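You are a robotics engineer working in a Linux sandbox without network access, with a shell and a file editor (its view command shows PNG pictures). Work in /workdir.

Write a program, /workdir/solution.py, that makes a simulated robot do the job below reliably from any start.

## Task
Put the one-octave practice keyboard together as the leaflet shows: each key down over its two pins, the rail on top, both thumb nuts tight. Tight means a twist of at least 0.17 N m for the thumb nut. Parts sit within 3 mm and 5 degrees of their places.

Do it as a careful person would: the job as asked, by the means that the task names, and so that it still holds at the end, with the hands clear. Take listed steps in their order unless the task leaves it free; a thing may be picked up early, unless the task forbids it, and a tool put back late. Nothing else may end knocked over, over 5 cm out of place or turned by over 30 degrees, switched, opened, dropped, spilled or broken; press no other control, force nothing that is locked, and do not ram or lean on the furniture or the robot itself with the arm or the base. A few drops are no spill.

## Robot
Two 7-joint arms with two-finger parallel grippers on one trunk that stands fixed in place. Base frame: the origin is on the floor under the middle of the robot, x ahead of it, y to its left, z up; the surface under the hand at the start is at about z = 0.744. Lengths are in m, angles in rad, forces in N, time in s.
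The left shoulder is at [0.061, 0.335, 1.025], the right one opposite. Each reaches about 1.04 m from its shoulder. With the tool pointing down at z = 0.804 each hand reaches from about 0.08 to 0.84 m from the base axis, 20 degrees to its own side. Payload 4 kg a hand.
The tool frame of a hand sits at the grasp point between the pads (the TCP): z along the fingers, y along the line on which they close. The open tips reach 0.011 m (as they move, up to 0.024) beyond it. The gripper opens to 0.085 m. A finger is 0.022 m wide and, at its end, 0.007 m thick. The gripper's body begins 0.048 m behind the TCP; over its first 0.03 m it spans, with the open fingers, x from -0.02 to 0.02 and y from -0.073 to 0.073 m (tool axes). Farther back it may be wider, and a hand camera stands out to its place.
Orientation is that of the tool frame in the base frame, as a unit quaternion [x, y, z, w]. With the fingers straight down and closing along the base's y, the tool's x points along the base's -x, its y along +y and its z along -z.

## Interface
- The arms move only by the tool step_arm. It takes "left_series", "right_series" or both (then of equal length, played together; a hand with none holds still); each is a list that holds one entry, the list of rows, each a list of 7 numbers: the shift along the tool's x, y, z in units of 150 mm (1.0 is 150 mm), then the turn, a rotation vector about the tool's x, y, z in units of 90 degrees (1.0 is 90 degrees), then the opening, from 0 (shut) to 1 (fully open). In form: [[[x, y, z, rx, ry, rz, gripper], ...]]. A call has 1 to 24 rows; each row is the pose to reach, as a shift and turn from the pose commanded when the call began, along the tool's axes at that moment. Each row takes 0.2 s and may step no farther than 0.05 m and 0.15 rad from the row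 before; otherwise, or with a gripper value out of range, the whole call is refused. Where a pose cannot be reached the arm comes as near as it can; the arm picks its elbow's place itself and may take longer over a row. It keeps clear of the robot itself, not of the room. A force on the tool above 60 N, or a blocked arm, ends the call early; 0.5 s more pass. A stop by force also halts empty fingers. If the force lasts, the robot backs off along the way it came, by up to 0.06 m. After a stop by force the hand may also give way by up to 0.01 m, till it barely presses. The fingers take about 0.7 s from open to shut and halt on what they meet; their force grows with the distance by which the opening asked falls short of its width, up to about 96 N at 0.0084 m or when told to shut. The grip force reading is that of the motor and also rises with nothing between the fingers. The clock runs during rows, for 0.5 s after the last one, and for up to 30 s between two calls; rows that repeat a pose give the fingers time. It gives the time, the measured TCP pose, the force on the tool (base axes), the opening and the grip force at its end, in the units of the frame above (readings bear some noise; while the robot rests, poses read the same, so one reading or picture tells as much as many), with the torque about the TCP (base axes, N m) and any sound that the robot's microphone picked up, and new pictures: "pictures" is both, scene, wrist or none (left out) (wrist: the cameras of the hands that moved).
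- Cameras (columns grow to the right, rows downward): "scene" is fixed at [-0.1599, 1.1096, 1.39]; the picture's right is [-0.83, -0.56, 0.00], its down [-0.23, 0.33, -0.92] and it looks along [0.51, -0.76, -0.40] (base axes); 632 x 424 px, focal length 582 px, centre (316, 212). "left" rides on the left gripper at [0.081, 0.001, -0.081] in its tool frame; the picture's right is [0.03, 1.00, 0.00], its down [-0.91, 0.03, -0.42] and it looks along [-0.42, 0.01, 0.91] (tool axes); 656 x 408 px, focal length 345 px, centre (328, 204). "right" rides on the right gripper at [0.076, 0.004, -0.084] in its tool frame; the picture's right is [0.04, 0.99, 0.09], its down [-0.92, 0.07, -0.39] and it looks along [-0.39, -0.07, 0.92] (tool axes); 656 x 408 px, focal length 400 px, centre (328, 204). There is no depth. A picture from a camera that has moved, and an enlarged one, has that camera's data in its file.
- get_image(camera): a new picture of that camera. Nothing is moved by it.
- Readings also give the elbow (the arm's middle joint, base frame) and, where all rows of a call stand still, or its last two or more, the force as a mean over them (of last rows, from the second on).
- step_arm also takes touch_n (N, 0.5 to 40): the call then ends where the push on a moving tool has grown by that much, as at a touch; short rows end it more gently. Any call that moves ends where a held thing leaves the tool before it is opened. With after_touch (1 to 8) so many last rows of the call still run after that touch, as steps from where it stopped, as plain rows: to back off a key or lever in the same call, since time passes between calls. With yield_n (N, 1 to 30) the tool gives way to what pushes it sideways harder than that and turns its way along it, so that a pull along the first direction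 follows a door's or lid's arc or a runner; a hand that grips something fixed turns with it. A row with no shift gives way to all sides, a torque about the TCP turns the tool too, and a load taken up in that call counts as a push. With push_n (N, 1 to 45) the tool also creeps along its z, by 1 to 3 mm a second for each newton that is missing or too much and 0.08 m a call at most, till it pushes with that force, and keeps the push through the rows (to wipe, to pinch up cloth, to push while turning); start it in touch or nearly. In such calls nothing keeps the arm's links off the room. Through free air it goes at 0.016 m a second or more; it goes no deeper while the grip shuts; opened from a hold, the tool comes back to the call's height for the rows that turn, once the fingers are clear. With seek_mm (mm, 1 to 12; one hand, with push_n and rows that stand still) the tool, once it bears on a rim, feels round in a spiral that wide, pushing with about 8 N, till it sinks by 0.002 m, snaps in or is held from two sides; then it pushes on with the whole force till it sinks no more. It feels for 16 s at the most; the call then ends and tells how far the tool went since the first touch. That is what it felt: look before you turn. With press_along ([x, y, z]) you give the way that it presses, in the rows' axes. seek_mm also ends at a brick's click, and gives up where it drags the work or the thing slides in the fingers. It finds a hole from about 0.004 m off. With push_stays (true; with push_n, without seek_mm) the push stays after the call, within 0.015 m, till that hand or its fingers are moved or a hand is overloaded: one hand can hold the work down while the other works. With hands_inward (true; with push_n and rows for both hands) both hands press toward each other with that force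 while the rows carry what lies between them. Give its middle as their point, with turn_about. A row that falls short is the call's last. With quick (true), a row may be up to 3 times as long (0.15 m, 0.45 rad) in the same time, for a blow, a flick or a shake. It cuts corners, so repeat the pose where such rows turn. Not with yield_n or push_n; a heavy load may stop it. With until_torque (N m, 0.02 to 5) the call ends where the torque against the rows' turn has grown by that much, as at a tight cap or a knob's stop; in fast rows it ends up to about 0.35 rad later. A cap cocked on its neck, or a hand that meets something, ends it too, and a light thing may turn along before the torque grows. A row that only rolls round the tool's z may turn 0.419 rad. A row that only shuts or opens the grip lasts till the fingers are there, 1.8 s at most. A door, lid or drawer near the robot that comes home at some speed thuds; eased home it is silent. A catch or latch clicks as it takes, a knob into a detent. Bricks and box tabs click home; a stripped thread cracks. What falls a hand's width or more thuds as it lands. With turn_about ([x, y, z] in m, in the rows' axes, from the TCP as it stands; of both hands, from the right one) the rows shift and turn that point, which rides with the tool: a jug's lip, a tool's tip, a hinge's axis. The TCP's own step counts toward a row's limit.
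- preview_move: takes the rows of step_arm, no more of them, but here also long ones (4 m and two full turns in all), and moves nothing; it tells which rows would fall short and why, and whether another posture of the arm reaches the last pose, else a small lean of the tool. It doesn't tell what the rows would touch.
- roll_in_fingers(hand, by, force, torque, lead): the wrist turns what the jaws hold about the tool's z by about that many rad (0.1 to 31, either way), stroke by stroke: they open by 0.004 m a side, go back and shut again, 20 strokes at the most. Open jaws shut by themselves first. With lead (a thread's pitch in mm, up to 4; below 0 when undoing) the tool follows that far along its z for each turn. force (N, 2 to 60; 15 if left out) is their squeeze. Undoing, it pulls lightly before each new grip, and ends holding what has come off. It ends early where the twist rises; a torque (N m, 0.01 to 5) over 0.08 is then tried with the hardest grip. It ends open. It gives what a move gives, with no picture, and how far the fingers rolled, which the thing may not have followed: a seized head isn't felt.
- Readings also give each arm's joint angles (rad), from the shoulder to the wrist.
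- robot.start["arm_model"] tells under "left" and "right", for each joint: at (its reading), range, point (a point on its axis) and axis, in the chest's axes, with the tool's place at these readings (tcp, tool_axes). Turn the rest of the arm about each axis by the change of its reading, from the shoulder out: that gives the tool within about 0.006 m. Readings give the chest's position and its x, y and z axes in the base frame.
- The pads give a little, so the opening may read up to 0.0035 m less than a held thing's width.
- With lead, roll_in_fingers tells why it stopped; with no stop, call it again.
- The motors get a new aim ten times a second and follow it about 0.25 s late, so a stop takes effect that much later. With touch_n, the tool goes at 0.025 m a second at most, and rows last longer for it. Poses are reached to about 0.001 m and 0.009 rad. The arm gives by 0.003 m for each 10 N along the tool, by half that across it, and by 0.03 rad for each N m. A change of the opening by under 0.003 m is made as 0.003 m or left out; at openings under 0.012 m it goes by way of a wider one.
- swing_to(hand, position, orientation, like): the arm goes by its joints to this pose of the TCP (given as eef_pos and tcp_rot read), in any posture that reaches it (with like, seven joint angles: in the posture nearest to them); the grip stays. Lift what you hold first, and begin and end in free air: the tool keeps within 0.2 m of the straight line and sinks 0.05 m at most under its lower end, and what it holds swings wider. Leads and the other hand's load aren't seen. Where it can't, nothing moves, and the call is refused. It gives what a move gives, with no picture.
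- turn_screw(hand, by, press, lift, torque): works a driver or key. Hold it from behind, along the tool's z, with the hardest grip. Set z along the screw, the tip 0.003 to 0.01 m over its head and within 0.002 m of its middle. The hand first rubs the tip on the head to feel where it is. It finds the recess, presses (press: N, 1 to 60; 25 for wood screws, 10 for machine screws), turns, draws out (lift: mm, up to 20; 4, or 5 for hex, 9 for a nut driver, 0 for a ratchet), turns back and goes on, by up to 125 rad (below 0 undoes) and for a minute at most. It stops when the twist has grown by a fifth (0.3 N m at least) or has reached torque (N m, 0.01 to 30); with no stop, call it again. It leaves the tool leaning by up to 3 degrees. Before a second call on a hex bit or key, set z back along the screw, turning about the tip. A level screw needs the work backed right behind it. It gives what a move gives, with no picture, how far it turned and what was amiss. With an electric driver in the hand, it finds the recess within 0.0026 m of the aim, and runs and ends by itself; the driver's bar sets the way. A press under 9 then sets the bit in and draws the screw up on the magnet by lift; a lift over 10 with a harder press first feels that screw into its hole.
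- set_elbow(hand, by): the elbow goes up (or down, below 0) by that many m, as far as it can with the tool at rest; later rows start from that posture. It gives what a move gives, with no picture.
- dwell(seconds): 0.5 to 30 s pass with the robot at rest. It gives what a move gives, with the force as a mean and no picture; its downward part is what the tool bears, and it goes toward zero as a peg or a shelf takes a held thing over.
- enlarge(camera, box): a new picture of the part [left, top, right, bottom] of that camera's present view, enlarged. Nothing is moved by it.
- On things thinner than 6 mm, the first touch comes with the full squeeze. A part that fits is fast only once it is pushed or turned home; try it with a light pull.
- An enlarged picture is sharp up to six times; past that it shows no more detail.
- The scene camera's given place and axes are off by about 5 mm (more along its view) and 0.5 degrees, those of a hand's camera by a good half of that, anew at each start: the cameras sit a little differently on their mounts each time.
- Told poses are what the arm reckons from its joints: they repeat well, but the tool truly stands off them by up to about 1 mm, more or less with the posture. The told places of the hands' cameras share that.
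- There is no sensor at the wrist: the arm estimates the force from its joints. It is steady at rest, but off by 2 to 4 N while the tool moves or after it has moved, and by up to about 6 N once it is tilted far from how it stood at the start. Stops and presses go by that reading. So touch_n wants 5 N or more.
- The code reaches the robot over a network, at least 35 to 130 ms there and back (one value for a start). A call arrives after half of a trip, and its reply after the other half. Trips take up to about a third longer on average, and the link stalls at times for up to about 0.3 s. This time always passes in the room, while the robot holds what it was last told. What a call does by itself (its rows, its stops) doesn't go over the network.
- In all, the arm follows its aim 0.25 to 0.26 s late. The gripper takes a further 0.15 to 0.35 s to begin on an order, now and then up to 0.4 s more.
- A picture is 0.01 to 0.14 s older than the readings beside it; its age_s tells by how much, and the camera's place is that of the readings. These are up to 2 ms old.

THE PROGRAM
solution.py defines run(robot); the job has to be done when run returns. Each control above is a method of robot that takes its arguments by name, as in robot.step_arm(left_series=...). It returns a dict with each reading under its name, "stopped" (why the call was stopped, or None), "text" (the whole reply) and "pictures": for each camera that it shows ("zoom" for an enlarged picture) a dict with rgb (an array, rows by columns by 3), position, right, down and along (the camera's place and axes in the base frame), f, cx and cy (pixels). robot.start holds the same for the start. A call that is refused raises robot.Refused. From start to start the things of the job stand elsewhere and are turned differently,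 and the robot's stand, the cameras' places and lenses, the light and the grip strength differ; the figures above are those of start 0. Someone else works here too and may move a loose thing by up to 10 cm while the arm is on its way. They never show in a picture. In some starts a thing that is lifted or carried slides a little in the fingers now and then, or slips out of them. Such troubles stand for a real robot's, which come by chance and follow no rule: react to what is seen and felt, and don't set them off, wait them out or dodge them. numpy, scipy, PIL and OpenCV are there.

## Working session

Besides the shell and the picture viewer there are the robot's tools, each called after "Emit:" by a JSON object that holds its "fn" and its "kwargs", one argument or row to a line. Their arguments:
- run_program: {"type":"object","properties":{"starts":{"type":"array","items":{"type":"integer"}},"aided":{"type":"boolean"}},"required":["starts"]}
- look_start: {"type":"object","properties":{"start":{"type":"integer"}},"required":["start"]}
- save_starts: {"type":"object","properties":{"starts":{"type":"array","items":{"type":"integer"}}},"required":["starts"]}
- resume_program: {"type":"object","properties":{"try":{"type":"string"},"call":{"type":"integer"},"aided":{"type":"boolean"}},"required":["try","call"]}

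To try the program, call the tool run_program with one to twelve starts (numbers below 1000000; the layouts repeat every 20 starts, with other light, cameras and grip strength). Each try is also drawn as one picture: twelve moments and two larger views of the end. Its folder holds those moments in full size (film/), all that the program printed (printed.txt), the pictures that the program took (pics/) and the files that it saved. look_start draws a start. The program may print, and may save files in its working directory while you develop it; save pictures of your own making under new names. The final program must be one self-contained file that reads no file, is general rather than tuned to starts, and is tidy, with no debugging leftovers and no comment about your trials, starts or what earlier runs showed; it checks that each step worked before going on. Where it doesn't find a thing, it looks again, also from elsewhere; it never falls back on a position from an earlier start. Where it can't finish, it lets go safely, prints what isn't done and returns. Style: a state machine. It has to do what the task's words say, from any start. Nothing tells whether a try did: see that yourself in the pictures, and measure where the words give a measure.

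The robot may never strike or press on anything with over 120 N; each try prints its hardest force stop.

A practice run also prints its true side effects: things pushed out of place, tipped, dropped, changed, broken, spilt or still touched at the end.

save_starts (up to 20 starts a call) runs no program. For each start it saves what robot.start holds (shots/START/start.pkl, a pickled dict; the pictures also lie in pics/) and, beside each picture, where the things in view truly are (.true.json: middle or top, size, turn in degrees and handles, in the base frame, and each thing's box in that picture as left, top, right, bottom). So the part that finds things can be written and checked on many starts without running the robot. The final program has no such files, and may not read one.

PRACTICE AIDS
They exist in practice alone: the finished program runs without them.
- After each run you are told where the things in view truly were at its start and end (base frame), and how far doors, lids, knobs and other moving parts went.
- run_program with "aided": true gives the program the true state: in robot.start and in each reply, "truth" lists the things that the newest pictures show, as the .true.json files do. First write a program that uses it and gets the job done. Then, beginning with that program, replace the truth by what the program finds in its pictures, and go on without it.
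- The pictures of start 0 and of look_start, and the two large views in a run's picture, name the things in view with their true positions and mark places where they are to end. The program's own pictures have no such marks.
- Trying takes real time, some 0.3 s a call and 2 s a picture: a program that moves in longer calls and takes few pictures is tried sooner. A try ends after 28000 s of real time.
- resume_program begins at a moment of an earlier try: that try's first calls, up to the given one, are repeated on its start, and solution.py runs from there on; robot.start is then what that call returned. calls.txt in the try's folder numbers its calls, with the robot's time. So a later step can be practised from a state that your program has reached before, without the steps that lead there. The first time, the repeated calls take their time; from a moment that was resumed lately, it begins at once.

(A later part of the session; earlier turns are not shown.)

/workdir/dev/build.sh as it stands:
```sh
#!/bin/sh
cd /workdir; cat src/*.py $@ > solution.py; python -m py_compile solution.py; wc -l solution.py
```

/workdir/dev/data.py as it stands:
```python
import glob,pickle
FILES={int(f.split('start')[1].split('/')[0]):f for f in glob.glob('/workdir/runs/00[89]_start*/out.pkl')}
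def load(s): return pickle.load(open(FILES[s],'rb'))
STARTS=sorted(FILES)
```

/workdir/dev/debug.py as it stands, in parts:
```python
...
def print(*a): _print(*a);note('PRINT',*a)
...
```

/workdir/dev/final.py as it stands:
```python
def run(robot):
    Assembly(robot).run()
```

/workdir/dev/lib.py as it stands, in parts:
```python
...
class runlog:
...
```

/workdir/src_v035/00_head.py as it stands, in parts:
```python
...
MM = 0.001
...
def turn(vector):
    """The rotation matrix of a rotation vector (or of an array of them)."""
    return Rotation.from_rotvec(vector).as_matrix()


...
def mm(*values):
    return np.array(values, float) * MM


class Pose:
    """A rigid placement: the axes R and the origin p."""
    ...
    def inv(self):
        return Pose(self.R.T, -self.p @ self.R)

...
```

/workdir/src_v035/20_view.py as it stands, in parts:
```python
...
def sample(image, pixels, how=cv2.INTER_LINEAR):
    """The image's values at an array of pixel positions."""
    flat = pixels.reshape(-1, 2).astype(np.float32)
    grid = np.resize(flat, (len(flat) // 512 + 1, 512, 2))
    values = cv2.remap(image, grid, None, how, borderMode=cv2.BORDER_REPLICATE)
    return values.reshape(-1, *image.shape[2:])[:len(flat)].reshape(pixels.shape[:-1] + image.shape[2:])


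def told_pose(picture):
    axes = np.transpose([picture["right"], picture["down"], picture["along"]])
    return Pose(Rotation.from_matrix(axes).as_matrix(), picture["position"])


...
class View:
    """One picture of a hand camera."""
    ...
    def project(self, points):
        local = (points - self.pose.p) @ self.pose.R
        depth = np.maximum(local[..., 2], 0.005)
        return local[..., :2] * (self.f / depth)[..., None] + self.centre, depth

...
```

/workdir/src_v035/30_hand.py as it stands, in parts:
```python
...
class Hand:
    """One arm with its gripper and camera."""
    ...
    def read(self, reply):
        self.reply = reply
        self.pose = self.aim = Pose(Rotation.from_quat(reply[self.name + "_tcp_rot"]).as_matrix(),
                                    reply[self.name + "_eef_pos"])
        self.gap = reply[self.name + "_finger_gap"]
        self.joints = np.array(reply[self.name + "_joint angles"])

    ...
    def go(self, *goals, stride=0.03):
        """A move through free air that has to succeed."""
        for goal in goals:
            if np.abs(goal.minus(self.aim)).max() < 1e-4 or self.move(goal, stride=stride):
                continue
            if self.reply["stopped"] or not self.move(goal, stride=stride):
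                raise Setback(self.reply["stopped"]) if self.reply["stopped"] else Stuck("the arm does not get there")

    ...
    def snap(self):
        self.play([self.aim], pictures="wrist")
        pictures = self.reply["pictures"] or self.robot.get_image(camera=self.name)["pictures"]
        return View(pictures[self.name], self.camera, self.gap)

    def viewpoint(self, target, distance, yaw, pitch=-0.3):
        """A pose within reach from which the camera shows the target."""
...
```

```bash
cd /workdir && cat dev/survey_run.py | head -50; cat dev/mont.py; python - <<'E'
exec(open('dev/lib.py').read())
import types
ims=[]
for r in ('035_start25','026_start209','035_start32','035_start33','035_start34','035_start46'):
    V=runlog(r)
    best=max(range(0,24),key=lambda i:(V.d['log'][i]['pic']['along'][0]*0.4+V.d['log'][i]['pic']['position'][0]-abs(V.d['log'][i]['pic']['position'][1]-0.15)))
    ims.append(V[best].rgb);print(r,best)
cv2.imwrite('pics/a.png',np.vstack([np.hstack(ims[i:i+2]) for i in (0,2,4)])[:,:,::-1])
d=V.d;h=Hand(types.SimpleNamespace(start=dict(d['start'],pictures=d['pictures'])),'left')
print([h.viewpoint(np.array([x,y,.769]),.42,0) is not None for x,y in ((0.5, 0.07), (0.62, 0.1), (0.4, 0.1), (0.5, 0.28), (0.45, -0.12))])
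E
```

```text
import pickle
def run(robot):
    H={n:Hand(robot,n) for n in ('left','right')}
    out={'start':{k:v for k,v in robot.start.items()}, 'views':[]}
    truth={}
    def note(r):
        for t in r.get('truth',[]): truth[(t['name'],tuple(t['centre']))]=t
    note(robot.start)
    fr=[t for t in truth.values() if t['name']=='keyboard frame'][0]
    psi=np.radians(fr['yaw']+90);F=Pose(turn(Z*psi),[*fr['centre'][:2],fr['foot_top_z'][0]+0.025])
    def mount(n):
        c=robot.start['pictures'][n];return Hand(robot,n).pose.inv()@Pose(np.array([c['right'],c['down'],c['along']]).T,c['position'])
    def look(h,tag,target,dist,yaw,pitch):
        R=facing_down(yaw,pitch);m=mount(h.name)
        g=Pose(R,target-R@m(unit(np.array([0,-0.1,1]))*dist))
        ax=unit(np.cross(target-h.shoulder,Z))
        for k in range(15):
            if h.reaches(g,0.69):break
            g=g.turned(ax*0.05,target)
        h.move(g)
        r=h.play([h.pose]*2,pictures='wrist');note(r)
        if h.name not in r['pictures']: print('nopic');r=robot.get_image(camera=h.name);note(r)
        out['views'].append(dict(tag=tag,hand=h.name,gap=h.gap,pic=r['pictures'][h.name],tool=(h.pose.R,h.pose.p)))
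        log.append(f'{h.name} {tag} {h.joints}')
    def park(h): h.move(Pose(facing_down(0),[0.36,0.55*h.side,1.08]))
    log=[]
    for h in H.values():
        h.move(Pose(h.pose.R,[*h.pose.p[:2],1.08]));park(h)
    for h in H.values():
        look(h,'find',np.array([0.5,0.07,0.765]),0.42,0,-0.3)
        a=heading(F.p-h.shoulder)
        look(h,'cal',F.p,0.32,a-2.0*h.side,0.35)
        look(h,'cal',F(mm(20,0,0)),0.27,a,-0.2)
        look(h,'cal',F.p,0.32,a+2.0*h.side,0.35)
        for y in (140,300,460): look(h,'survey',F(mm(0,y*h.side,0)),0.37,psi,-0.3)
        look(h,'extra',F(mm(120,330*h.side,0)),0.37,psi,-0.3)
        if h.side<0:
            look(h,'leaf',F(mm(270,0,100)),0.36,psi+np.pi-0.3,0.6)
        park(h)
    out['truth']=list(truth.values());out['log']=log
    pickle.dump(out,open('out.pkl','wb'))
import sys
from PIL import Image, ImageDraw
def mont(files,out,cols=2,scale=1.0,labels=None):
    ims=[Image.open(f).convert('RGB') if isinstance(f,str) else Image.fromarray(f) for f in files]
    w=max(i.width for i in ims);h=max(i.height for i in ims)
    w=int(w*scale);h=int(h*scale)
    rows=(len(ims)+cols-1)//cols
    M=Image.new('RGB',(w*cols,h*rows))
    for k,i in enumerate(ims):
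        i=i.resize((int(i.width*scale),int(i.height*scale)),Image.LANCZOS)
        d=ImageDraw.Draw(i); d.text((3,3),labels[k] if labels else (files[k][-34:] if isinstance(files[k],str) else str(k)),fill=(255,0,255))
        M.paste(i,((k%cols)*w,(k//cols)*h))
    M.save(out)
if __name__=='__main__':
    mont(sys.argv[4:],sys.argv[1],int(sys.argv[2]),float(sys.argv[3]))
035_start25 13
026_start209 4
035_start32 4
035_start33 4
035_start34 4
035_start46 4
[True, True, True, True, True]
```

View /workdir/pics/a.png

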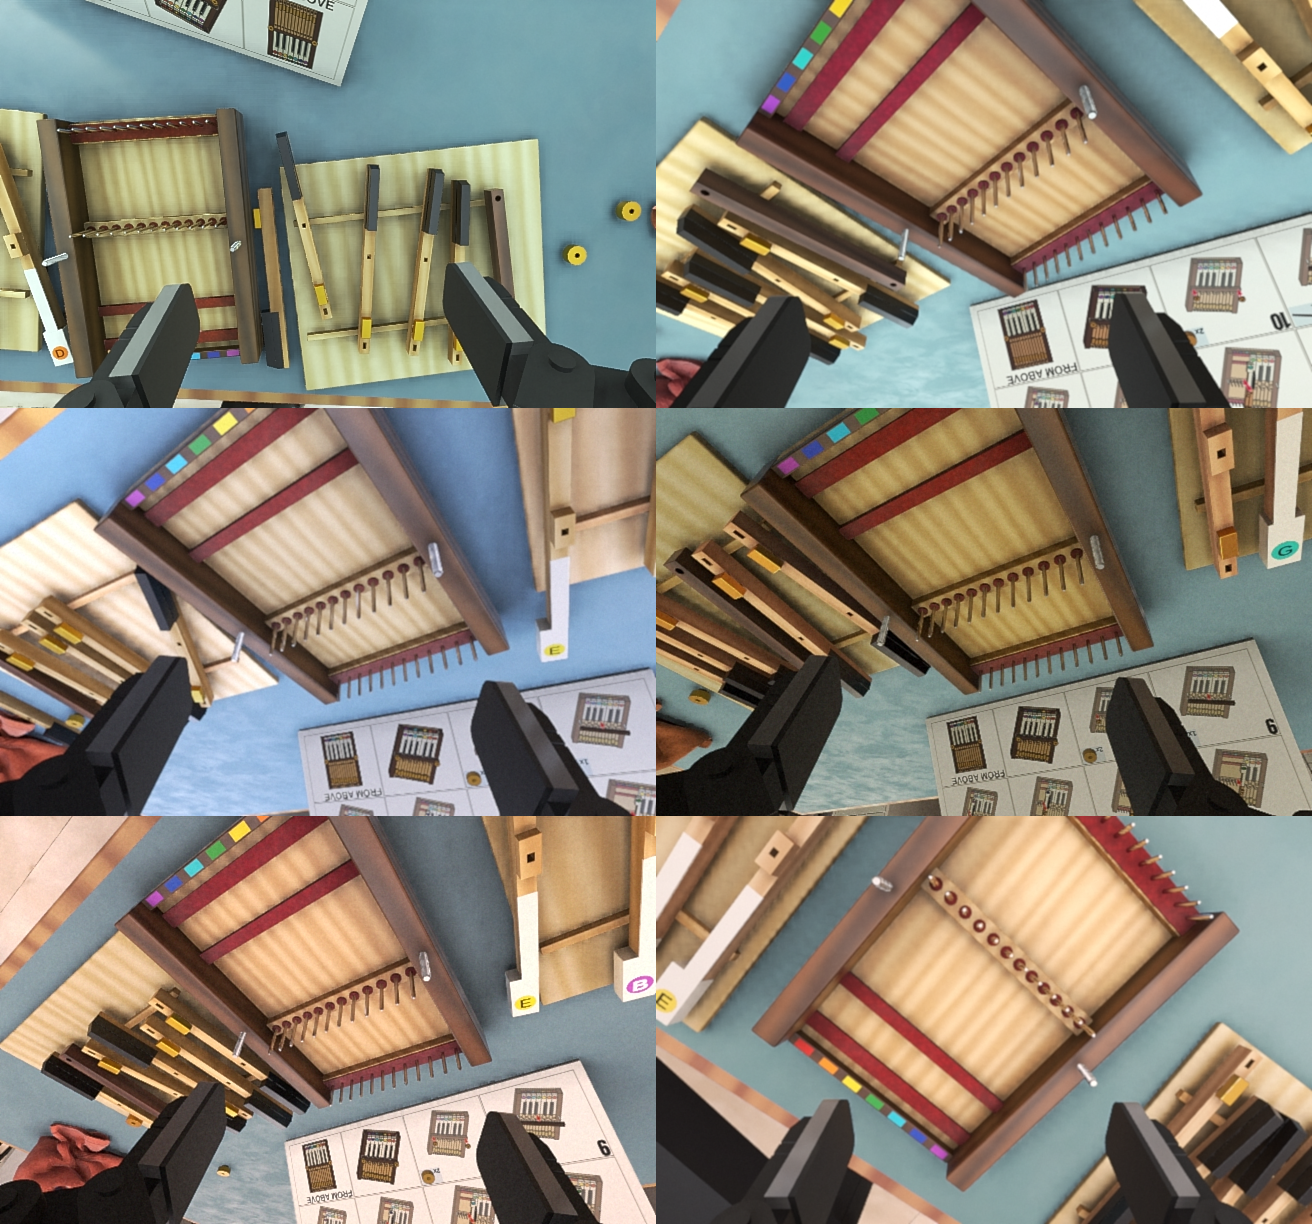

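```bash
cd /workdir && cat > dev/exp12.py <<'E'
def run(robot):
    H=[Hand(robot,n) for n in ('left','right')]
    for h in H: h.go(Pose(h.aim.R,[*h.aim.p[:2],h.home.p[2]]),h.home)
    fr=[t for t in robot.start['truth'] if t['name']=='keyboard frame'][0]
    psi=np.radians(fr['yaw']+90);F=Pose(turn(Z*psi),[*fr['centre'][:2],fr['foot_top_z'][0]])
    h=H[0];T=F(mm(310,0,0))
    P=next(p for p in (h.viewpoint(T,d,psi,pt) for d in (.42,.38,.34) for pt in (.5,.7,.9,1.1)) if p is not None)
    h.go(P);v=h.snap()
    r=robot.enlarge(camera='left',box=[60,20,600,356]);z=r['pictures']['zoom']
    w=View(z,h.camera,h.gap)
    gx,gy=np.meshgrid(np.linspace(520,110,620),np.linspace(270,-270,820),indexing='ij')
    im=sample(z['rgb'],w.project(F(np.stack([gx,gy,0*gx],-1)*MM))[0],cv2.INTER_CUBIC)
    cv2.imwrite('leaf.png',im[:,:,::-1]);cv2.imwrite('leafz.png',z['rgb'][:,:,::-1])
E
dev/build.sh dev/exp12.py
```

```text
1812 solution.py
```

Emit:
{"fn": "run_program", "kwargs": {
  "starts": [605,609,612,613,614,9107,123458,777760],
  "aided": true
}}

```text
start 605: the simulator could not run this start; take another

start 609: the simulator could not run this start; take another

start 612: the simulator could not run this start; take another

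start 613: the simulator could not run this start; take another

start 614: the simulator could not run this start; take another

start 9107: the simulator could not run this start; take another

start 123458: the simulator could not run this start; take another

start 777760: the simulator could not run this start; take another
```

```bash
cd /workdir; ls -d runs/03[5-9]* | tail -12; df -h /workdir /tmp | cat; du -sh runs; free -g | head -2; ls runs/036* 2>/dev/null | head
```

```text
runs/035_start22
runs/035_start25
runs/035_start32
runs/035_start33
runs/035_start34
runs/035_start42
runs/035_start45
runs/035_start46
runs/035_start52
runs/035_start53
Filesystem      Size  Used Avail Use% Mounted on
/dev/vda        252G   15G   67G  18% /
/dev/vda        252G   15G   67G  18% /
13G	runs
               total        used        free      shared  buff/cache   available
Mem:               3           0           3           0           0           3
```

Emit:
{"fn": "run_program", "kwargs": {
  "starts": [5],
  "aided": true
}}

```text
start 5: the program ran to its end; ended at 20 s after 9 calls; force stops 0; side effects: none; picture: runs/037_start5/film.png
truly, at the start (base frame, m): keyboard frame middle [0.478, 0.184, 0.771], turned -68.0 degrees; white key middle [0.315, 0.647, 0.748], turned -90.0 degrees; white key middle [0.42, 0.314, 0.758], turned -60.0 degrees; white key middle [0.426, 0.426, 0.763], turned 107.0 degrees; white key middle [0.399, 0.503, 0.763], turned -78.0 degrees; white key middle [0.427, 0.377, 0.763], turned -78.0 degrees; white key middle [0.39, 0.545, 0.763], turned -78.0 degrees; white key middle [0.413, 0.474, 0.763], turned 104.0 degrees; black key middle [0.471, 0.056, 0.742], turned 116.0 degrees; black key middle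 [0.542, 0.04, 0.764], turned 122.0 degrees; black key middle [0.53, -0.037, 0.764], turned 106.0 degrees; black key middle [0.546, -0.098, 0.764], turned 103.0 degrees; black key middle [0.546, -0.139, 0.764], turned 109.0 degrees; key rail middle [0.563, -0.189, 0.759], turned -152.0 degrees; thumb nut middle [0.677, -0.315, 0.743], turned -63.0 degrees; thumb nut middle [0.609, -0.273, 0.743], turned 131.0 degrees
truly, at the end (base frame, m): keyboard frame middle [0.478, 0.184, 0.771], turned -68.0 degrees; white key middle [0.315, 0.647, 0.748], turned -90.0 degrees; white key middle [0.42, 0.314, 0.758], turned -60.0 degrees; white key middle [0.426, 0.426, 0.763], turned 107.0 degrees; white key middle [0.399, 0.503, 0.763], turned -78.0 degrees; white key middle [0.427, 0.377, 0.763], turned -78.0 degrees; white key middle [0.39, 0.545, 0.763], turned -78.0 degrees; white key middle [0.413, 0.474, 0.763], turned 104.0 degrees; black key middle [0.471, 0.056, 0.742], turned 116.0 degrees; black key middle [0.542, 0.04, 0.764], turned 122.0 degrees; black key middle [0.53, -0.037, 0.764], turned 106.0 degrees; black key middle [0.546, -0.098, 0.764], turned 103.0 degrees; black key middle [0.546, -0.139, 0.764], turned 109.0 degrees; key rail middle [0.563, -0.189, 0.759], turned -152.0 degrees; thumb nut middle [0.677, -0.315, 0.743], turned -63.0 degrees; thumb nut middle [0.609, -0.273, 0.743], turned 131.0 degrees
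```

Emit:
{"fn": "run_program", "kwargs": {
  "starts": [609,612,613,614,9107,123458,777760],
  "aided": true
}}

```text
start 609: the program crashed; ended at 16 s after 6 calls; force stops 0; side effects: none; picture: runs/038_start609/film.png
truly, at the start (base frame, m): keyboard frame middle [0.586, 0.049, 0.783], turned -74.0 degrees; white key middle [0.586, 0.223, 0.775], turned -67.0 degrees; white key middle [0.507, 0.387, 0.775], turned -67.0 degrees; white key middle [0.527, 0.355, 0.775], turned 114.0 degrees; white key middle [0.563, 0.258, 0.775], turned -75.0 degrees; white key middle [0.559, 0.301, 0.775], turned 102.0 degrees; white key middle [0.498, 0.43, 0.775], turned 108.0 degrees; white key middle [0.487, 0.479, 0.775], turned -72.0 degrees; black key middle [0.635, -0.322, 0.776], turned -85.0 degrees; black key middle [0.638, -0.155, 0.776], turned 102.0 degrees; black key middle [0.621, -0.205, 0.776], turned -91.0 degrees; black key middle [0.661, -0.243, 0.776], turned -84.0 degrees; black key middle [0.661, -0.282, 0.776], turned 94.0 degrees; key rail middle [0.589, -0.132, 0.771], turned -165.0 degrees; thumb nut middle [0.629, -0.477, 0.755], turned 169.0 degrees; thumb nut middle [0.724, -0.36, 0.762], turned -39.0 degrees
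truly, at the end (base frame, m): keyboard frame middle [0.586, 0.049, 0.783], turned -74.0 degrees; white key middle [0.586, 0.223, 0.775], turned -67.0 degrees; white key middle [0.507, 0.387, 0.775], turned -67.0 degrees; white key middle [0.527, 0.355, 0.775], turned 114.0 degrees; white key middle [0.563, 0.258, 0.775], turned -75.0 degrees; white key middle [0.559, 0.301, 0.775], turned 102.0 degrees; white key middle [0.498, 0.43, 0.775], turned 108.0 degrees; white key middle [0.487, 0.479, 0.775], turned -72.0 degrees; black key middle [0.635, -0.322, 0.776], turned -85.0 degrees; black key middle [0.638, -0.155, 0.776], turned 102.0 degrees; black key middle [0.621, -0.205, 0.776], turned -91.0 degrees; black key middle [0.661, -0.243, 0.776], turned -84.0 degrees; black key middle [0.661, -0.282, 0.776], turned 94.0 degrees; key rail middle [0.589, -0.132, 0.771], turned -165.0 degrees; white key board middle [0.533, 0.347, 0.755], turned -67.0 degrees; yellow napkin middle [0.634, 0.729, 0.763], its own corners [[0.512, 0.751, 0.752], [0.564, 0.673, 0.748], [0.709, 0.646, 0.75], [0.654, 0.792, 0.752]], 33% lying open
Traceback (most recent call last):
  File "solution.py", line 1806, in run
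    P=next(p for p in (h.viewpoint(T,d,psi,pt) for d in (.42,.38,.34) for pt in (.5,.7,.9,1.1)) if p is not None)
StopIteration

start 612: the program ran to its end; ended at 20 s after 9 calls; force stops 0; side effects: none; picture: runs/038_start612/film.png
truly, at the start (base frame, m): keyboard frame middle [0.511, 0.11, 0.777], turned -73.0 degrees; white key middle [0.385, 0.639, 0.753], turned -15.0 degrees; white key middle [0.428, 0.391, 0.77], turned 97.0 degrees; white key middle [0.515, 0.271, 0.77], turned 94.0 degrees; white key middle [0.436, 0.323, 0.77], turned -82.0 degrees; white key middle [0.425, 0.432, 0.77], turned -81.0 degrees; white key middle [0.437, 0.358, 0.77], turned -83.0 degrees; white key middle [0.405, 0.493, 0.77], turned 111.0 degrees; black key middle [0.554, -0.056, 0.768], turned -108.0 degrees; black key middle [0.65, -0.385, 0.756], turned 97.0 degrees; black key middle [0.573, -0.126, 0.771], turned 100.0 degrees; black key middle [0.583, -0.155, 0.771], turned 101.0 degrees; black key middle [0.597, -0.212, 0.771], turned 103.0 degrees; key rail middle [0.568, -0.258, 0.766], turned -176.0 degrees; thumb nut middle [0.526, -0.33, 0.757], turned -57.0 degrees; thumb nut middle [0.687, -0.332, 0.75], turned -72.0 degrees
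truly, at the end (base frame, m): keyboard frame middle [0.511, 0.11, 0.777], turned -73.0 degrees; white key middle [0.385, 0.639, 0.753], turned -15.0 degrees; white key middle [0.428, 0.391, 0.77], turned 97.0 degrees; white key middle [0.515, 0.271, 0.77], turned 94.0 degrees; white key middle [0.436, 0.323, 0.77], turned -82.0 degrees; white key middle [0.425, 0.432, 0.77], turned -81.0 degrees; white key middle [0.437, 0.358, 0.77], turned -83.0 degrees; white key middle [0.405, 0.493, 0.77], turned 111.0 degrees; black key middle [0.554, -0.056, 0.768], turned -108.0 degrees; black key middle [0.65, -0.385, 0.756], turned 97.0 degrees; black key middle [0.573, -0.126, 0.771], turned 100.0 degrees; black key middle [0.583, -0.155, 0.771], turned 101.0 degrees; black key middle [0.597, -0.212, 0.771], turned 103.0 degrees; key rail middle [0.568, -0.258, 0.766], turned -176.0 degrees; thumb nut middle [0.526, -0.33, 0.757], turned -57.0 degrees; leaflet middle [0.857, 0.192, 0.875], turned -82.0 degrees

start 613: the program crashed; ended at 15 s after 6 calls; force stops 0; side effects: none; picture: runs/038_start613/film.png
truly, at the start (base frame, m): keyboard frame middle [0.567, 0.094, 0.787], turned -82.0 degrees; white key middle [0.507, 0.584, 0.765], turned 86.0 degrees; white key middle [0.488, 0.457, 0.779], turned 93.0 degrees; white key middle [0.507, 0.351, 0.779], turned 97.0 degrees; white key middle [0.486, 0.501, 0.779], turned 93.0 degrees; white key middle [0.499, 0.303, 0.779], turned 95.0 degrees; white key middle [0.491, 0.408, 0.779], turned 93.0 degrees; white key middle [0.499, 0.268, 0.779], turned -84.0 degrees; black key middle [0.568, -0.041, 0.78], turned 104.0 degrees; black key middle [0.583, -0.11, 0.78], turned 92.0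 degrees; black key middle [0.591, -0.267, 0.78], turned 104.0 degrees; black key middle [0.593, -0.193, 0.78], turned 105.0 degrees; black key middle [0.572, -0.238, 0.78], turned 104.0 degrees; key rail middle [0.572, -0.141, 0.775], turned -179.0 degrees; thumb nut middle [0.46, -0.409, 0.757], turned 23.0 degrees; thumb nut middle [0.671, -0.364, 0.757], turned 36.0 degrees
truly, at the end (base frame, m): keyboard frame middle [0.567, 0.094, 0.787], turned -82.0 degrees; white key middle [0.507, 0.584, 0.765], turned 86.0 degrees; white key middle [0.488, 0.457, 0.779], turned 93.0 degrees; white key middle [0.507, 0.351, 0.779], turned 97.0 degrees; white key middle [0.486, 0.501, 0.779], turned 93.0 degrees; white key middle [0.499, 0.303, 0.779], turned 95.0 degrees; white key middle [0.491, 0.408, 0.779], turned 93.0 degrees; white key middle [0.499, 0.268, 0.779], turned -84.0 degrees; black key middle [0.568, -0.041, 0.78], turned 104.0 degrees; black key middle [0.583, -0.11, 0.78], turned 92.0 degrees; black key middle [0.591, -0.267, 0.78], turned 104.0 degrees; black key middle [0.593, -0.193, 0.78], turned 105.0 degrees; black key middle [0.572, -0.238, 0.78], turned 104.0 degrees; key rail middle [0.572, -0.141, 0.775], turned -179.0 degrees; thumb nut middle [0.46, -0.409, 0.757], turned 23.0 degrees; white key board middle [0.492, 0.404, 0.758], turned -87.0 degrees
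Traceback (most recent call last):
  File "solution.py", line 1806, in run
    P=next(p for p in (h.viewpoint(T,d,psi,pt) for d in (.42,.38,.34) for pt in (.5,.7,.9,1.1)) if p is not None)
StopIteration

start 614: the program crashed; ended at 15 s after 6 calls; force stops 0; side effects: none; picture: runs/038_start614/film.png
truly, at the start (base frame, m): keyboard frame middle [0.54, 0.053, 0.774], turned -82.0 degrees; white key middle [0.434, 0.537, 0.753], turned 91.0 degrees; white key middle [0.45, 0.463, 0.767], turned -84.0 degrees; white key middle [0.5, 0.213, 0.764], turned 88.0 degrees; white key middle [0.486, 0.405, 0.767], turned 98.0 degrees; white key middle [0.488, 0.319, 0.767], turned 95.0 degrees; white key middle [0.482, 0.36, 0.767], turned -82.0 degrees; white key middle [0.501, 0.28, 0.767], turned 93.0 degrees; black key middle [0.597, -0.079, 0.768], turned 106.0 degrees; black key middle [0.622, -0.118, 0.768], turned 104.0 degrees; black key middle [0.598, -0.167, 0.768], turned -74.0 degrees; black key middle [0.621, -0.203, 0.768], turned 112.0 degrees; black key middle [0.628, -0.3, 0.768], turned -81.0 degrees; key rail middle [0.617, -0.267, 0.763], turned -172.0 degrees; thumb nut middle [0.884, -0.324, 0.746], turned -77.0 degrees; thumb nut middle [0.678, -0.34, 0.754], turned 77.0 degrees
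truly, at the end (base frame, m): keyboard frame middle [0.54, 0.053, 0.774], turned -82.0 degrees; white key middle [0.434, 0.537, 0.753], turned 91.0 degrees; white key middle [0.45, 0.463, 0.767], turned -84.0 degrees; white key middle [0.5, 0.213, 0.764], turned 88.0 degrees; white key middle [0.486, 0.405, 0.767], turned 98.0 degrees; white key middle [0.488, 0.319, 0.767], turned 95.0 degrees; white key middle [0.482, 0.36, 0.767], turned -82.0 degrees; white key middle [0.501, 0.28, 0.767], turned 93.0 degrees; black key middle [0.597, -0.079, 0.768], turned 106.0 degrees; black key middle [0.622, -0.118, 0.768], turned 104.0 degrees; black key middle [0.598, -0.167, 0.768], turned -74.0 degrees; black key middle [0.621, -0.203, 0.768], turned 112.0 degrees; black key middle [0.628, -0.3, 0.768], turned -81.0 degrees; key rail middle [0.617, -0.267, 0.763], turned -172.0 degrees; white key board middle [0.482, 0.36, 0.746], turned -82.0 degrees; yellow napkin middle [0.631, 0.738, 0.754], its own corners [[0.509, 0.762, 0.743], [0.56, 0.682, 0.739], [0.704, 0.653, 0.742], [0.652, 0.8, 0.743]], 33% lying open
Traceback (most recent call last):
  File "solution.py", line 1806, in run
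    P=next(p for p in (h.viewpoint(T,d,psi,pt) for d in (.42,.38,.34) for pt in (.5,.7,.9,1.1)) if p is not None)
StopIteration

start 9107: the program crashed; ended at 17 s after 6 calls; force stops 0; side effects: none; picture: runs/038_start9107/film.png
truly, at the start (base frame, m): keyboard frame middle [0.531, 0.087, 0.769], turned -94.0 degrees; white key middle [0.587, 0.577, 0.746], turned 93.0 degrees; white key middle [0.552, 0.282, 0.761], turned -103.0 degrees; white key middle [0.564, 0.363, 0.761], turned 81.0 degrees; white key middle [0.58, 0.455, 0.761], turned 78.0 degrees; white key middle [0.557, 0.319, 0.761], turned -102.0 degrees; white key middle [0.543, 0.233, 0.761], turned 73.0 degrees; white key middle [0.571, 0.406, 0.761], turned 84.0 degrees; black key middle [0.508, -0.082, 0.762], turned -102.0 degrees; black key middle [0.502, -0.134, 0.762], turned 80.0 degrees; black key middle [0.475, -0.167, 0.762], turned 84.0 degrees; black key middle [0.468, -0.202, 0.762], turned 80.0 degrees; black key middle [0.443, -0.284, 0.762], turned 69.0 degrees; key rail middle [0.474, -0.246, 0.757], turned 168.0 degrees; thumb nut middle [0.375, -0.45, 0.741], turned -3.0 degrees; thumb nut middle [0.431, -0.39, 0.741], turned -150.0 degrees
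truly, at the end (base frame, m): keyboard frame middle [0.531, 0.087, 0.769], turned -94.0 degrees; white key middle [0.587, 0.577, 0.746], turned 93.0 degrees; white key middle [0.552, 0.282, 0.761], turned -103.0 degrees; white key middle [0.564, 0.363, 0.761], turned 81.0 degrees; white key middle [0.58, 0.455, 0.761], turned 78.0 degrees; white key middle [0.557, 0.319, 0.761], turned -102.0 degrees; white key middle [0.543, 0.233, 0.761], turned 73.0 degrees; white key middle [0.571, 0.406, 0.761], turned 84.0 degrees; black key middle [0.508, -0.082, 0.762], turned -102.0 degrees; black key middle [0.502, -0.134, 0.762], turned 80.0 degrees; black key middle [0.475, -0.167, 0.762], turned 84.0 degrees; black key middle [0.468, -0.202, 0.762], turned 80.0 degrees; black key middle [0.443, -0.284, 0.762], turned 69.0 degrees; key rail middle [0.474, -0.246, 0.757], turned 168.0 degrees; thumb nut middle [0.375, -0.45, 0.741], turned -3.0 degrees; thumb nut middle [0.431, -0.39, 0.741], turned -150.0 degrees
Traceback (most recent call last):
  File "solution.py", line 1806, in run
    P=next(p for p in (h.viewpoint(T,d,psi,pt) for d in (.42,.38,.34) for pt in (.5,.7,.9,1.1)) if p is not None)
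StopIteration

start 123458: the program crashed; ended at 15 s after 6 calls; force stops 0; side effects: none; picture: runs/038_start123458/film.png
truly, at the start (base frame, m): keyboard frame middle [0.499, 0.047, 0.777], turned -100.0 degrees; white key middle [0.554, 0.516, 0.762], turned -77.0 degrees; white key middle [0.505, 0.398, 0.769], turned -102.0 degrees; white key middle [0.472, 0.212, 0.769], turned 75.0 degrees; white key middle [0.505, 0.453, 0.769], turned -98.0 degrees; white key middle [0.462, 0.267, 0.769], turned 78.0 degrees; white key middle [0.498, 0.356, 0.769], turned 80.0 degrees; white key middle [0.47, 0.314, 0.769], turned -98.0 degrees; black key middle [0.446, -0.145, 0.77], turned 81.0 degrees; black key middle [0.513, -0.09, 0.755], turned 84.0 degrees; black key middle [0.412, -0.338, 0.77], turned -94.0 degrees; black key middle [0.438, -0.249, 0.77], turned 92.0 degrees; black key middle [0.449, -0.31, 0.77], turned 87.0 degrees; key rail middle [0.438, -0.213, 0.765], turned 5.0 degrees; thumb nut middle [0.452, -0.425, 0.756], turned 19.0 degrees; black key board middle [0.428, -0.269, 0.749], turned -93.0 degrees
truly, at the end (base frame, m): keyboard frame middle [0.499, 0.047, 0.777], turned -100.0 degrees; white key middle [0.554, 0.516, 0.762], turned -77.0 degrees; white key middle [0.505, 0.398, 0.769], turned -102.0 degrees; white key middle [0.472, 0.212, 0.769], turned 75.0 degrees; white key middle [0.505, 0.453, 0.769], turned -98.0 degrees; white key middle [0.462, 0.267, 0.769], turned 78.0 degrees; white key middle [0.498, 0.356, 0.769], turned 80.0 degrees; white key middle [0.47, 0.314, 0.769], turned -98.0 degrees; black key middle [0.446, -0.145, 0.77], turned 81.0 degrees; black key middle [0.513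, -0.09, 0.755], turned 84.0 degrees; black key middle [0.412, -0.338, 0.77], turned -94.0 degrees; black key middle [0.438, -0.249, 0.77], turned 92.0 degrees; black key middle [0.449, -0.31, 0.77], turned 87.0 degrees; key rail middle [0.438, -0.213, 0.765], turned 5.0 degrees; thumb nut middle [0.378, -0.384, 0.756], turned -25.0 degrees; thumb nut middle [0.452, -0.425, 0.756], turned 19.0 degrees
Traceback (most recent call last):
  File "solution.py", line 1806, in run
    P=next(p for p in (h.viewpoint(T,d,psi,pt) for d in (.42,.38,.34) for pt in (.5,.7,.9,1.1)) if p is not None)
StopIteration

start 777760: the program crashed; ended at 15 s after 6 calls; force stops 0; side effects: none; picture: runs/038_start777760/film.png
truly, at the start (base frame, m): keyboard frame middle [0.524, 0.017, 0.779], turned -106.0 degrees; white key middle [0.582, 0.502, 0.756], turned -106.0 degrees; white key middle [0.556, 0.238, 0.771], turned -106.0 degrees; white key middle [0.543, 0.204, 0.771], turned 77.0 degrees; white key middle [0.573, 0.336, 0.771], turned -103.0 degrees; white key middle [0.574, 0.297, 0.771], turned 83.0 degrees; white key middle [0.576, 0.387, 0.771], turned 71.0 degrees; white key middle [0.538, 0.166, 0.771], turned -103.0 degrees; black key middle [0.45, -0.142, 0.766], turned -123.0 degrees; black key middle [0.556, -0.238, 0.769], turned 76.0 degrees; black key middle [0.468, -0.252, 0.772], turned 77.0 degrees; black key middle [0.463, -0.299, 0.772], turned 84.0 degrees; black key middle [0.449, -0.335, 0.772], turned -93.0 degrees; key rail middle [0.417, -0.373, 0.768], turned -13.0 degrees; thumb nut middle [0.582, -0.433, 0.751], turned 125.0 degrees; thumb nut middle [0.436, -0.473, 0.751], turned 134.0 degrees
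truly, at the end (base frame, m): keyboard frame middle [0.524, 0.017, 0.779], turned -106.0 degrees; white key middle [0.582, 0.502, 0.756], turned -106.0 degrees; white key middle [0.556, 0.238, 0.771], turned -106.0 degrees; white key middle [0.543, 0.204, 0.771], turned 77.0 degrees; white key middle [0.573, 0.336, 0.771], turned -103.0 degrees; white key middle [0.574, 0.297, 0.771], turned 83.0 degrees; white key middle [0.576, 0.387, 0.771], turned 71.0 degrees; white key middle [0.538, 0.166, 0.771], turned -103.0 degrees; black key middle [0.45, -0.142, 0.766], turned -123.0 degrees; black key middle [0.556, -0.238, 0.769], turned 76.0 degrees; black key middle [0.468, -0.252, 0.772], turned 77.0 degrees; black key middle [0.463, -0.299, 0.772], turned 84.0 degrees; black key middle [0.449, -0.335, 0.772], turned -93.0 degrees; key rail middle [0.417, -0.373, 0.768], turned -13.0 degrees; thumb nut middle [0.582, -0.433, 0.751], turned 125.0 degrees; thumb nut middle [0.436, -0.473, 0.751], turned 134.0 degrees
Traceback (most recent call last):
  File "solution.py", line 1806, in run
    P=next(p for p in (h.viewpoint(T,d,psi,pt) for d in (.42,.38,.34) for pt in (.5,.7,.9,1.1)) if p is not None)
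StopIteration
```

```bash
cd /workdir && cat > dev/exp12.py <<'E'
def run(robot):
    H=[Hand(robot,n) for n in ('left','right')]
    for h in H: h.go(Pose(h.aim.R,[*h.aim.p[:2],h.home.p[2]]),h.home)
    fr=[t for t in robot.start['truth'] if t['name']=='keyboard frame'][0]
    psi=np.radians(fr['yaw']+90);F=Pose(turn(Z*psi),[*fr['centre'][:2],fr['foot_top_z'][0]])
    h=H[0];T=F(mm(350,0,130))
    P=next(p for p in (h.viewpoint(T,d,psi,pt) for d in (.42,.38,.34) for pt in (1.4,1.2,1.5,1.0)) if p is not None)
    h.go(P)
    r=robot.enlarge(camera='left',box=[40,0,620,360]);z=r['pictures']['zoom']
    cv2.imwrite('leafz.png',z['rgb'][:,:,::-1])
E
dev/build.sh dev/exp12.py; python - <<'E'
exec(open('dev/lib.py').read())
import types
d=runlog('035_start46').d;h=Hand(types.SimpleNamespace(start=dict(d['start'],pictures=d['pictures'])),'left')
for x,y,a in ((.586,.049,16),(.567,.094,8),(.54,.053,8),(.524,.017,-16),(.478,.184,22),(.511,.11,17)):
    psi=np.radians(a);F=Pose(turn(Z*psi),[x,y,.745]);T=F(mm(350,0,130))
    P=next((p for p in (h.viewpoint(T,d,psi,pt) for d in (.42,.38,.34) for pt in (1.4,1.2,1.5,1.0)) if p is not None),None);print(P and P.p)
E
```

```text
1809 solution.py
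None
None
None
None
None
None
```

```bash
cd /workdir && cat > dev/exp12.py <<'E'
def run(robot):
    fr=[t for t in robot.start['truth'] if t['name']=='keyboard frame'][0]
    psi=np.radians(fr['yaw']+90);F=Pose(turn(Z*psi),[*fr['centre'][:2],fr['foot_top_z'][0]])
    c=robot.start['pictures']['scene'];q=told_pose(c).inv()(F(mm(350,0,130)));u=q[:2]/q[2]*c['f']+[c['cx'],c['cy']]
    l=max(0,int(u[0])-90);t=max(0,int(u[1])-80)
    z=robot.enlarge(camera='scene',box=[l,t,l+180,t+160])['pictures']['zoom']
    cv2.imwrite('leafz.png',z['rgb'][:,:,::-1])
E
dev/build.sh dev/exp12.py
```

```text
1806 solution.py
```

Emit:
{"fn": "run_program", "kwargs": {
  "starts": [605,609,612,613,614,123458],
  "aided": true
}}

```text
start 605: the program ran to its end; ended at 0 s after 1 calls; force stops 0; side effects: none; picture: runs/039_start605/film.png
truly, at the start (base frame, m): keyboard frame middle [0.478, 0.184, 0.771], turned -68.0 degrees; white key middle [0.315, 0.647, 0.748], turned -90.0 degrees; white key middle [0.42, 0.314, 0.758], turned -60.0 degrees; white key middle [0.426, 0.426, 0.763], turned 107.0 degrees; white key middle [0.399, 0.503, 0.763], turned -78.0 degrees; white key middle [0.427, 0.377, 0.763], turned -78.0 degrees; white key middle [0.39, 0.545, 0.763], turned -78.0 degrees; white key middle [0.413, 0.474, 0.763], turned 104.0 degrees; black key middle [0.47, 0.059, 0.742], turned 117.0 degrees; black key middle [0.542, 0.04, 0.764], turned 122.0 degrees; black key middle [0.53, -0.037, 0.764], turned 106.0 degrees; black key middle [0.546, -0.098, 0.764], turned 103.0 degrees; black key middle [0.546, -0.139, 0.764], turned 109.0 degrees; key rail middle [0.563, -0.189, 0.759], turned -152.0 degrees; thumb nut middle [0.677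, -0.315, 0.743], turned -63.0 degrees; thumb nut middle [0.609, -0.273, 0.743], turned 131.0 degrees
truly, at the end (base frame, m): keyboard frame middle [0.478, 0.184, 0.771], turned -68.0 degrees; white key middle [0.315, 0.647, 0.748], turned -90.0 degrees; white key middle [0.42, 0.314, 0.758], turned -60.0 degrees; white key middle [0.426, 0.426, 0.763], turned 107.0 degrees; white key middle [0.399, 0.503, 0.763], turned -78.0 degrees; white key middle [0.427, 0.377, 0.763], turned -78.0 degrees; white key middle [0.39, 0.545, 0.763], turned -78.0 degrees; white key middle [0.413, 0.474, 0.763], turned 104.0 degrees; black key middle [0.47, 0.059, 0.742], turned 117.0 degrees; black key middle [0.542, 0.04, 0.764], turned 122.0 degrees; black key middle [0.53, -0.037, 0.764], turned 106.0 degrees; black key middle [0.546, -0.098, 0.764], turned 103.0 degrees; black key middle [0.546, -0.139, 0.764], turned 109.0 degrees; key rail middle [0.563, -0.189, 0.759], turned -152.0 degrees; thumb nut middle [0.677, -0.315, 0.743], turned -63.0 degrees; thumb nut middle [0.609, -0.273, 0.743], turned 131.0 degrees

start 609: the program ran to its end; ended at 0 s after 1 calls; force stops 0; side effects: none; picture: runs/039_start609/film.png
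truly, at the start (base frame, m): keyboard frame middle [0.586, 0.049, 0.783], turned -74.0 degrees; white key middle [0.586, 0.223, 0.775], turned -67.0 degrees; white key middle [0.507, 0.387, 0.775], turned -67.0 degrees; white key middle [0.527, 0.355, 0.775], turned 114.0 degrees; white key middle [0.563, 0.258, 0.775], turned -75.0 degrees; white key middle [0.559, 0.301, 0.775], turned 102.0 degrees; white key middle [0.498, 0.43, 0.775], turned 108.0 degrees; white key middle [0.487, 0.479, 0.775], turned -72.0 degrees; black key middle [0.635, -0.322, 0.776], turned -85.0 degrees; black key middle [0.638, -0.155, 0.776], turned 102.0 degrees; black key middle [0.621, -0.205, 0.776], turned -91.0 degrees; black key middle [0.661, -0.243, 0.776], turned -84.0 degrees; black key middle [0.661, -0.282, 0.776], turned 94.0 degrees; key rail middle [0.589, -0.132, 0.771], turned -165.0 degrees; thumb nut middle [0.629, -0.477, 0.755], turned 169.0 degrees; thumb nut middle [0.724, -0.36, 0.762], turned -39.0 degrees
truly, at the end (base frame, m): keyboard frame middle [0.586, 0.049, 0.783], turned -74.0 degrees; white key middle [0.586, 0.223, 0.775], turned -67.0 degrees; white key middle [0.507, 0.387, 0.775], turned -67.0 degrees; white key middle [0.527, 0.355, 0.775], turned 114.0 degrees; white key middle [0.563, 0.258, 0.775], turned -75.0 degrees; white key middle [0.559, 0.301, 0.775], turned 102.0 degrees; white key middle [0.498, 0.43, 0.775], turned 108.0 degrees; white key middle [0.487, 0.479, 0.775], turned -72.0 degrees; black key middle [0.635, -0.322, 0.776], turned -85.0 degrees; black key middle [0.638, -0.155, 0.776], turned 102.0 degrees; black key middle [0.621, -0.205, 0.776], turned -91.0 degrees; black key middle [0.661, -0.243, 0.776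], turned -84.0 degrees; black key middle [0.661, -0.282, 0.776], turned 94.0 degrees; key rail middle [0.589, -0.132, 0.771], turned -165.0 degrees; thumb nut middle [0.629, -0.477, 0.755], turned 169.0 degrees; thumb nut middle [0.724, -0.36, 0.762], turned -39.0 degrees

start 612: the program ran to its end; ended at 0 s after 1 calls; force stops 0; side effects: none; picture: runs/039_start612/film.png
truly, at the start (base frame, m): keyboard frame middle [0.511, 0.11, 0.777], turned -73.0 degrees; white key middle [0.385, 0.639, 0.753], turned -15.0 degrees; white key middle [0.428, 0.391, 0.77], turned 97.0 degrees; white key middle [0.515, 0.271, 0.77], turned 94.0 degrees; white key middle [0.436, 0.323, 0.77], turned -82.0 degrees; white key middle [0.425, 0.432, 0.77], turned -81.0 degrees; white key middle [0.437, 0.358, 0.77], turned -83.0 degrees; white key middle [0.405, 0.493, 0.77], turned 111.0 degrees; black key middle [0.554, -0.056, 0.768], turned -108.0 degrees; black key middle [0.65, -0.385, 0.756], turned 97.0 degrees; black key middle [0.573, -0.126, 0.771], turned 100.0 degrees; black key middle [0.583, -0.155, 0.771], turned 101.0 degrees; black key middle [0.597, -0.212, 0.771], turned 103.0 degrees; key rail middle [0.568, -0.258, 0.766], turned -176.0 degrees; thumb nut middle [0.526, -0.33, 0.757], turned -57.0 degrees; thumb nut middle [0.687, -0.332, 0.75], turned -72.0 degrees
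truly, at the end (base frame, m): keyboard frame middle [0.511, 0.11, 0.777], turned -73.0 degrees; white key middle [0.385, 0.639, 0.753], turned -15.0 degrees; white key middle [0.428, 0.391, 0.77], turned 97.0 degrees; white key middle [0.515, 0.271, 0.77], turned 94.0 degrees; white key middle [0.436, 0.323, 0.77], turned -82.0 degrees; white key middle [0.425, 0.432, 0.77], turned -81.0 degrees; white key middle [0.437, 0.358, 0.77], turned -83.0 degrees; white key middle [0.405, 0.493, 0.77], turned 111.0 degrees; black key middle [0.554, -0.056, 0.768], turned -108.0 degrees; black key middle [0.65, -0.385, 0.756], turned 97.0 degrees; black key middle [0.573, -0.126, 0.771], turned 100.0 degrees; black key middle [0.583, -0.155, 0.771], turned 101.0 degrees; black key middle [0.597, -0.212, 0.771], turned 103.0 degrees; key rail middle [0.568, -0.258, 0.766], turned -176.0 degrees; thumb nut middle [0.526, -0.33, 0.757], turned -57.0 degrees; thumb nut middle [0.687, -0.332, 0.75], turned -72.0 degrees

start 613: the program ran to its end; ended at 0 s after 1 calls; force stops 0; side effects: none; picture: runs/039_start613/film.png
truly, at the start (base frame, m): keyboard frame middle [0.567, 0.094, 0.787], turned -82.0 degrees; white key middle [0.507, 0.584, 0.765], turned 86.0 degrees; white key middle [0.488, 0.457, 0.779], turned 93.0 degrees; white key middle [0.507, 0.351, 0.779], turned 97.0 degrees; white key middle [0.486, 0.501, 0.779], turned 93.0 degrees; white key middle [0.499, 0.303, 0.779], turned 95.0 degrees; white key middle [0.491, 0.408, 0.779], turned 93.0 degrees; white key middle [0.499, 0.268, 0.779], turned -84.0 degrees; black key middle [0.568, -0.041, 0.78], turned 104.0 degrees; black key middle [0.583, -0.11, 0.78], turned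 92.0 degrees; black key middle [0.591, -0.267, 0.78], turned 104.0 degrees; black key middle [0.593, -0.193, 0.78], turned 105.0 degrees; black key middle [0.572, -0.238, 0.78], turned 104.0 degrees; key rail middle [0.572, -0.141, 0.775], turned -179.0 degrees; thumb nut middle [0.46, -0.409, 0.757], turned 23.0 degrees; thumb nut middle [0.671, -0.364, 0.757], turned 36.0 degrees
truly, at the end (base frame, m): keyboard frame middle [0.567, 0.094, 0.787], turned -82.0 degrees; white key middle [0.507, 0.584, 0.765], turned 86.0 degrees; white key middle [0.488, 0.457, 0.779], turned 93.0 degrees; white key middle [0.507, 0.351, 0.779], turned 97.0 degrees; white key middle [0.486, 0.501, 0.779], turned 93.0 degrees; white key middle [0.499, 0.303, 0.779], turned 95.0 degrees; white key middle [0.491, 0.408, 0.779], turned 93.0 degrees; white key middle [0.499, 0.268, 0.779], turned -84.0 degrees; black key middle [0.568, -0.041, 0.78], turned 104.0 degrees; black key middle [0.583, -0.11, 0.78], turned 92.0 degrees; black key middle [0.591, -0.267, 0.78], turned 104.0 degrees; black key middle [0.593, -0.193, 0.78], turned 105.0 degrees; black key middle [0.572, -0.238, 0.78], turned 104.0 degrees; key rail middle [0.572, -0.141, 0.775], turned -179.0 degrees; thumb nut middle [0.46, -0.409, 0.757], turned 23.0 degrees; thumb nut middle [0.671, -0.364, 0.757], turned 36.0 degrees

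start 614: the program ran to its end; ended at 0 s after 1 calls; force stops 0; side effects: none; picture: runs/039_start614/film.png
truly, at the start (base frame, m): keyboard frame middle [0.54, 0.053, 0.774], turned -82.0 degrees; white key middle [0.434, 0.537, 0.753], turned 91.0 degrees; white key middle [0.45, 0.463, 0.767], turned -84.0 degrees; white key middle [0.5, 0.213, 0.764], turned 88.0 degrees; white key middle [0.486, 0.405, 0.767], turned 98.0 degrees; white key middle [0.488, 0.319, 0.767], turned 95.0 degrees; white key middle [0.482, 0.36, 0.767], turned -82.0 degrees; white key middle [0.501, 0.28, 0.767], turned 93.0 degrees; black key middle [0.597, -0.079, 0.768], turned 106.0 degrees; black key middle [0.622, -0.118, 0.768], turned 104.0 degrees; black key middle [0.598, -0.167, 0.768], turned -74.0 degrees; black key middle [0.621, -0.203, 0.768], turned 112.0 degrees; black key middle [0.628, -0.3, 0.768], turned -81.0 degrees; key rail middle [0.617, -0.267, 0.763], turned -172.0 degrees; thumb nut middle [0.884, -0.324, 0.746], turned -77.0 degrees; thumb nut middle [0.678, -0.34, 0.754], turned 77.0 degrees
truly, at the end (base frame, m): keyboard frame middle [0.54, 0.053, 0.774], turned -82.0 degrees; white key middle [0.434, 0.537, 0.753], turned 91.0 degrees; white key middle [0.45, 0.463, 0.767], turned -84.0 degrees; white key middle [0.5, 0.213, 0.764], turned 88.0 degrees; white key middle [0.486, 0.405, 0.767], turned 98.0 degrees; white key middle [0.488, 0.319, 0.767], turned 95.0 degrees; white key middle [0.482, 0.36, 0.767], turned -82.0 degrees; white key middle [0.501, 0.28, 0.767], turned 93.0 degrees; black key middle [0.597, -0.079, 0.768], turned 106.0 degrees; black key middle [0.622, -0.118, 0.768], turned 104.0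 degrees; black key middle [0.598, -0.167, 0.768], turned -74.0 degrees; black key middle [0.621, -0.203, 0.768], turned 112.0 degrees; black key middle [0.628, -0.3, 0.768], turned -81.0 degrees; key rail middle [0.617, -0.267, 0.763], turned -172.0 degrees; thumb nut middle [0.884, -0.324, 0.746], turned -77.0 degrees; thumb nut middle [0.678, -0.34, 0.754], turned 77.0 degrees

start 123458: the program ran to its end; ended at 0 s after 1 calls; force stops 0; side effects: none; picture: runs/039_start123458/film.png
truly, at the start (base frame, m): keyboard frame middle [0.499, 0.047, 0.777], turned -100.0 degrees; white key middle [0.554, 0.516, 0.762], turned -77.0 degrees; white key middle [0.505, 0.398, 0.769], turned -102.0 degrees; white key middle [0.472, 0.212, 0.769], turned 75.0 degrees; white key middle [0.505, 0.453, 0.769], turned -98.0 degrees; white key middle [0.462, 0.267, 0.769], turned 78.0 degrees; white key middle [0.498, 0.356, 0.769], turned 80.0 degrees; white key middle [0.47, 0.314, 0.769], turned -98.0 degrees; black key middle [0.446, -0.145, 0.77], turned 81.0 degrees; black key middle [0.513, -0.09, 0.755], turned 84.0 degrees; black key middle [0.412, -0.338, 0.77], turned -94.0 degrees; black key middle [0.438, -0.249, 0.77], turned 92.0 degrees; black key middle [0.449, -0.31, 0.77], turned 87.0 degrees; key rail middle [0.438, -0.213, 0.765], turned 5.0 degrees; thumb nut middle [0.452, -0.425, 0.756], turned 19.0 degrees; black key board middle [0.428, -0.269, 0.749], turned -93.0 degrees
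truly, at the end (base frame, m): keyboard frame middle [0.499, 0.047, 0.777], turned -100.0 degrees; white key middle [0.554, 0.516, 0.762], turned -77.0 degrees; white key middle [0.505, 0.398, 0.769], turned -102.0 degrees; white key middle [0.472, 0.212, 0.769], turned 75.0 degrees; white key middle [0.505, 0.453, 0.769], turned -98.0 degrees; white key middle [0.462, 0.267, 0.769], turned 78.0 degrees; white key middle [0.498, 0.356, 0.769], turned 80.0 degrees; white key middle [0.47, 0.314, 0.769], turned -98.0 degrees; black key middle [0.446, -0.145, 0.77], turned 81.0 degrees; black key middle [0.513, -0.09, 0.755], turned 84.0 degrees; black key middle [0.412, -0.338, 0.77], turned -94.0 degrees; black key middle [0.438, -0.249, 0.77], turned 92.0 degrees; black key middle [0.449, -0.31, 0.77], turned 87.0 degrees; key rail middle [0.438, -0.213, 0.765], turned 5.0 degrees; thumb nut middle [0.378, -0.384, 0.756], turned -25.0 degrees; thumb nut middle [0.452, -0.425, 0.756], turned 19.0 degrees
```

```bash
cd /workdir && dev/build.sh dev/final.py; python dev/mont.py pics/a.png 3 0.9 runs/039_start*/leafz.png; python -c "
from PIL import Image;print(Image.open('/workdir/pics/a.png').size)"
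```

```text
1801 solution.py
(1704, 762)
```

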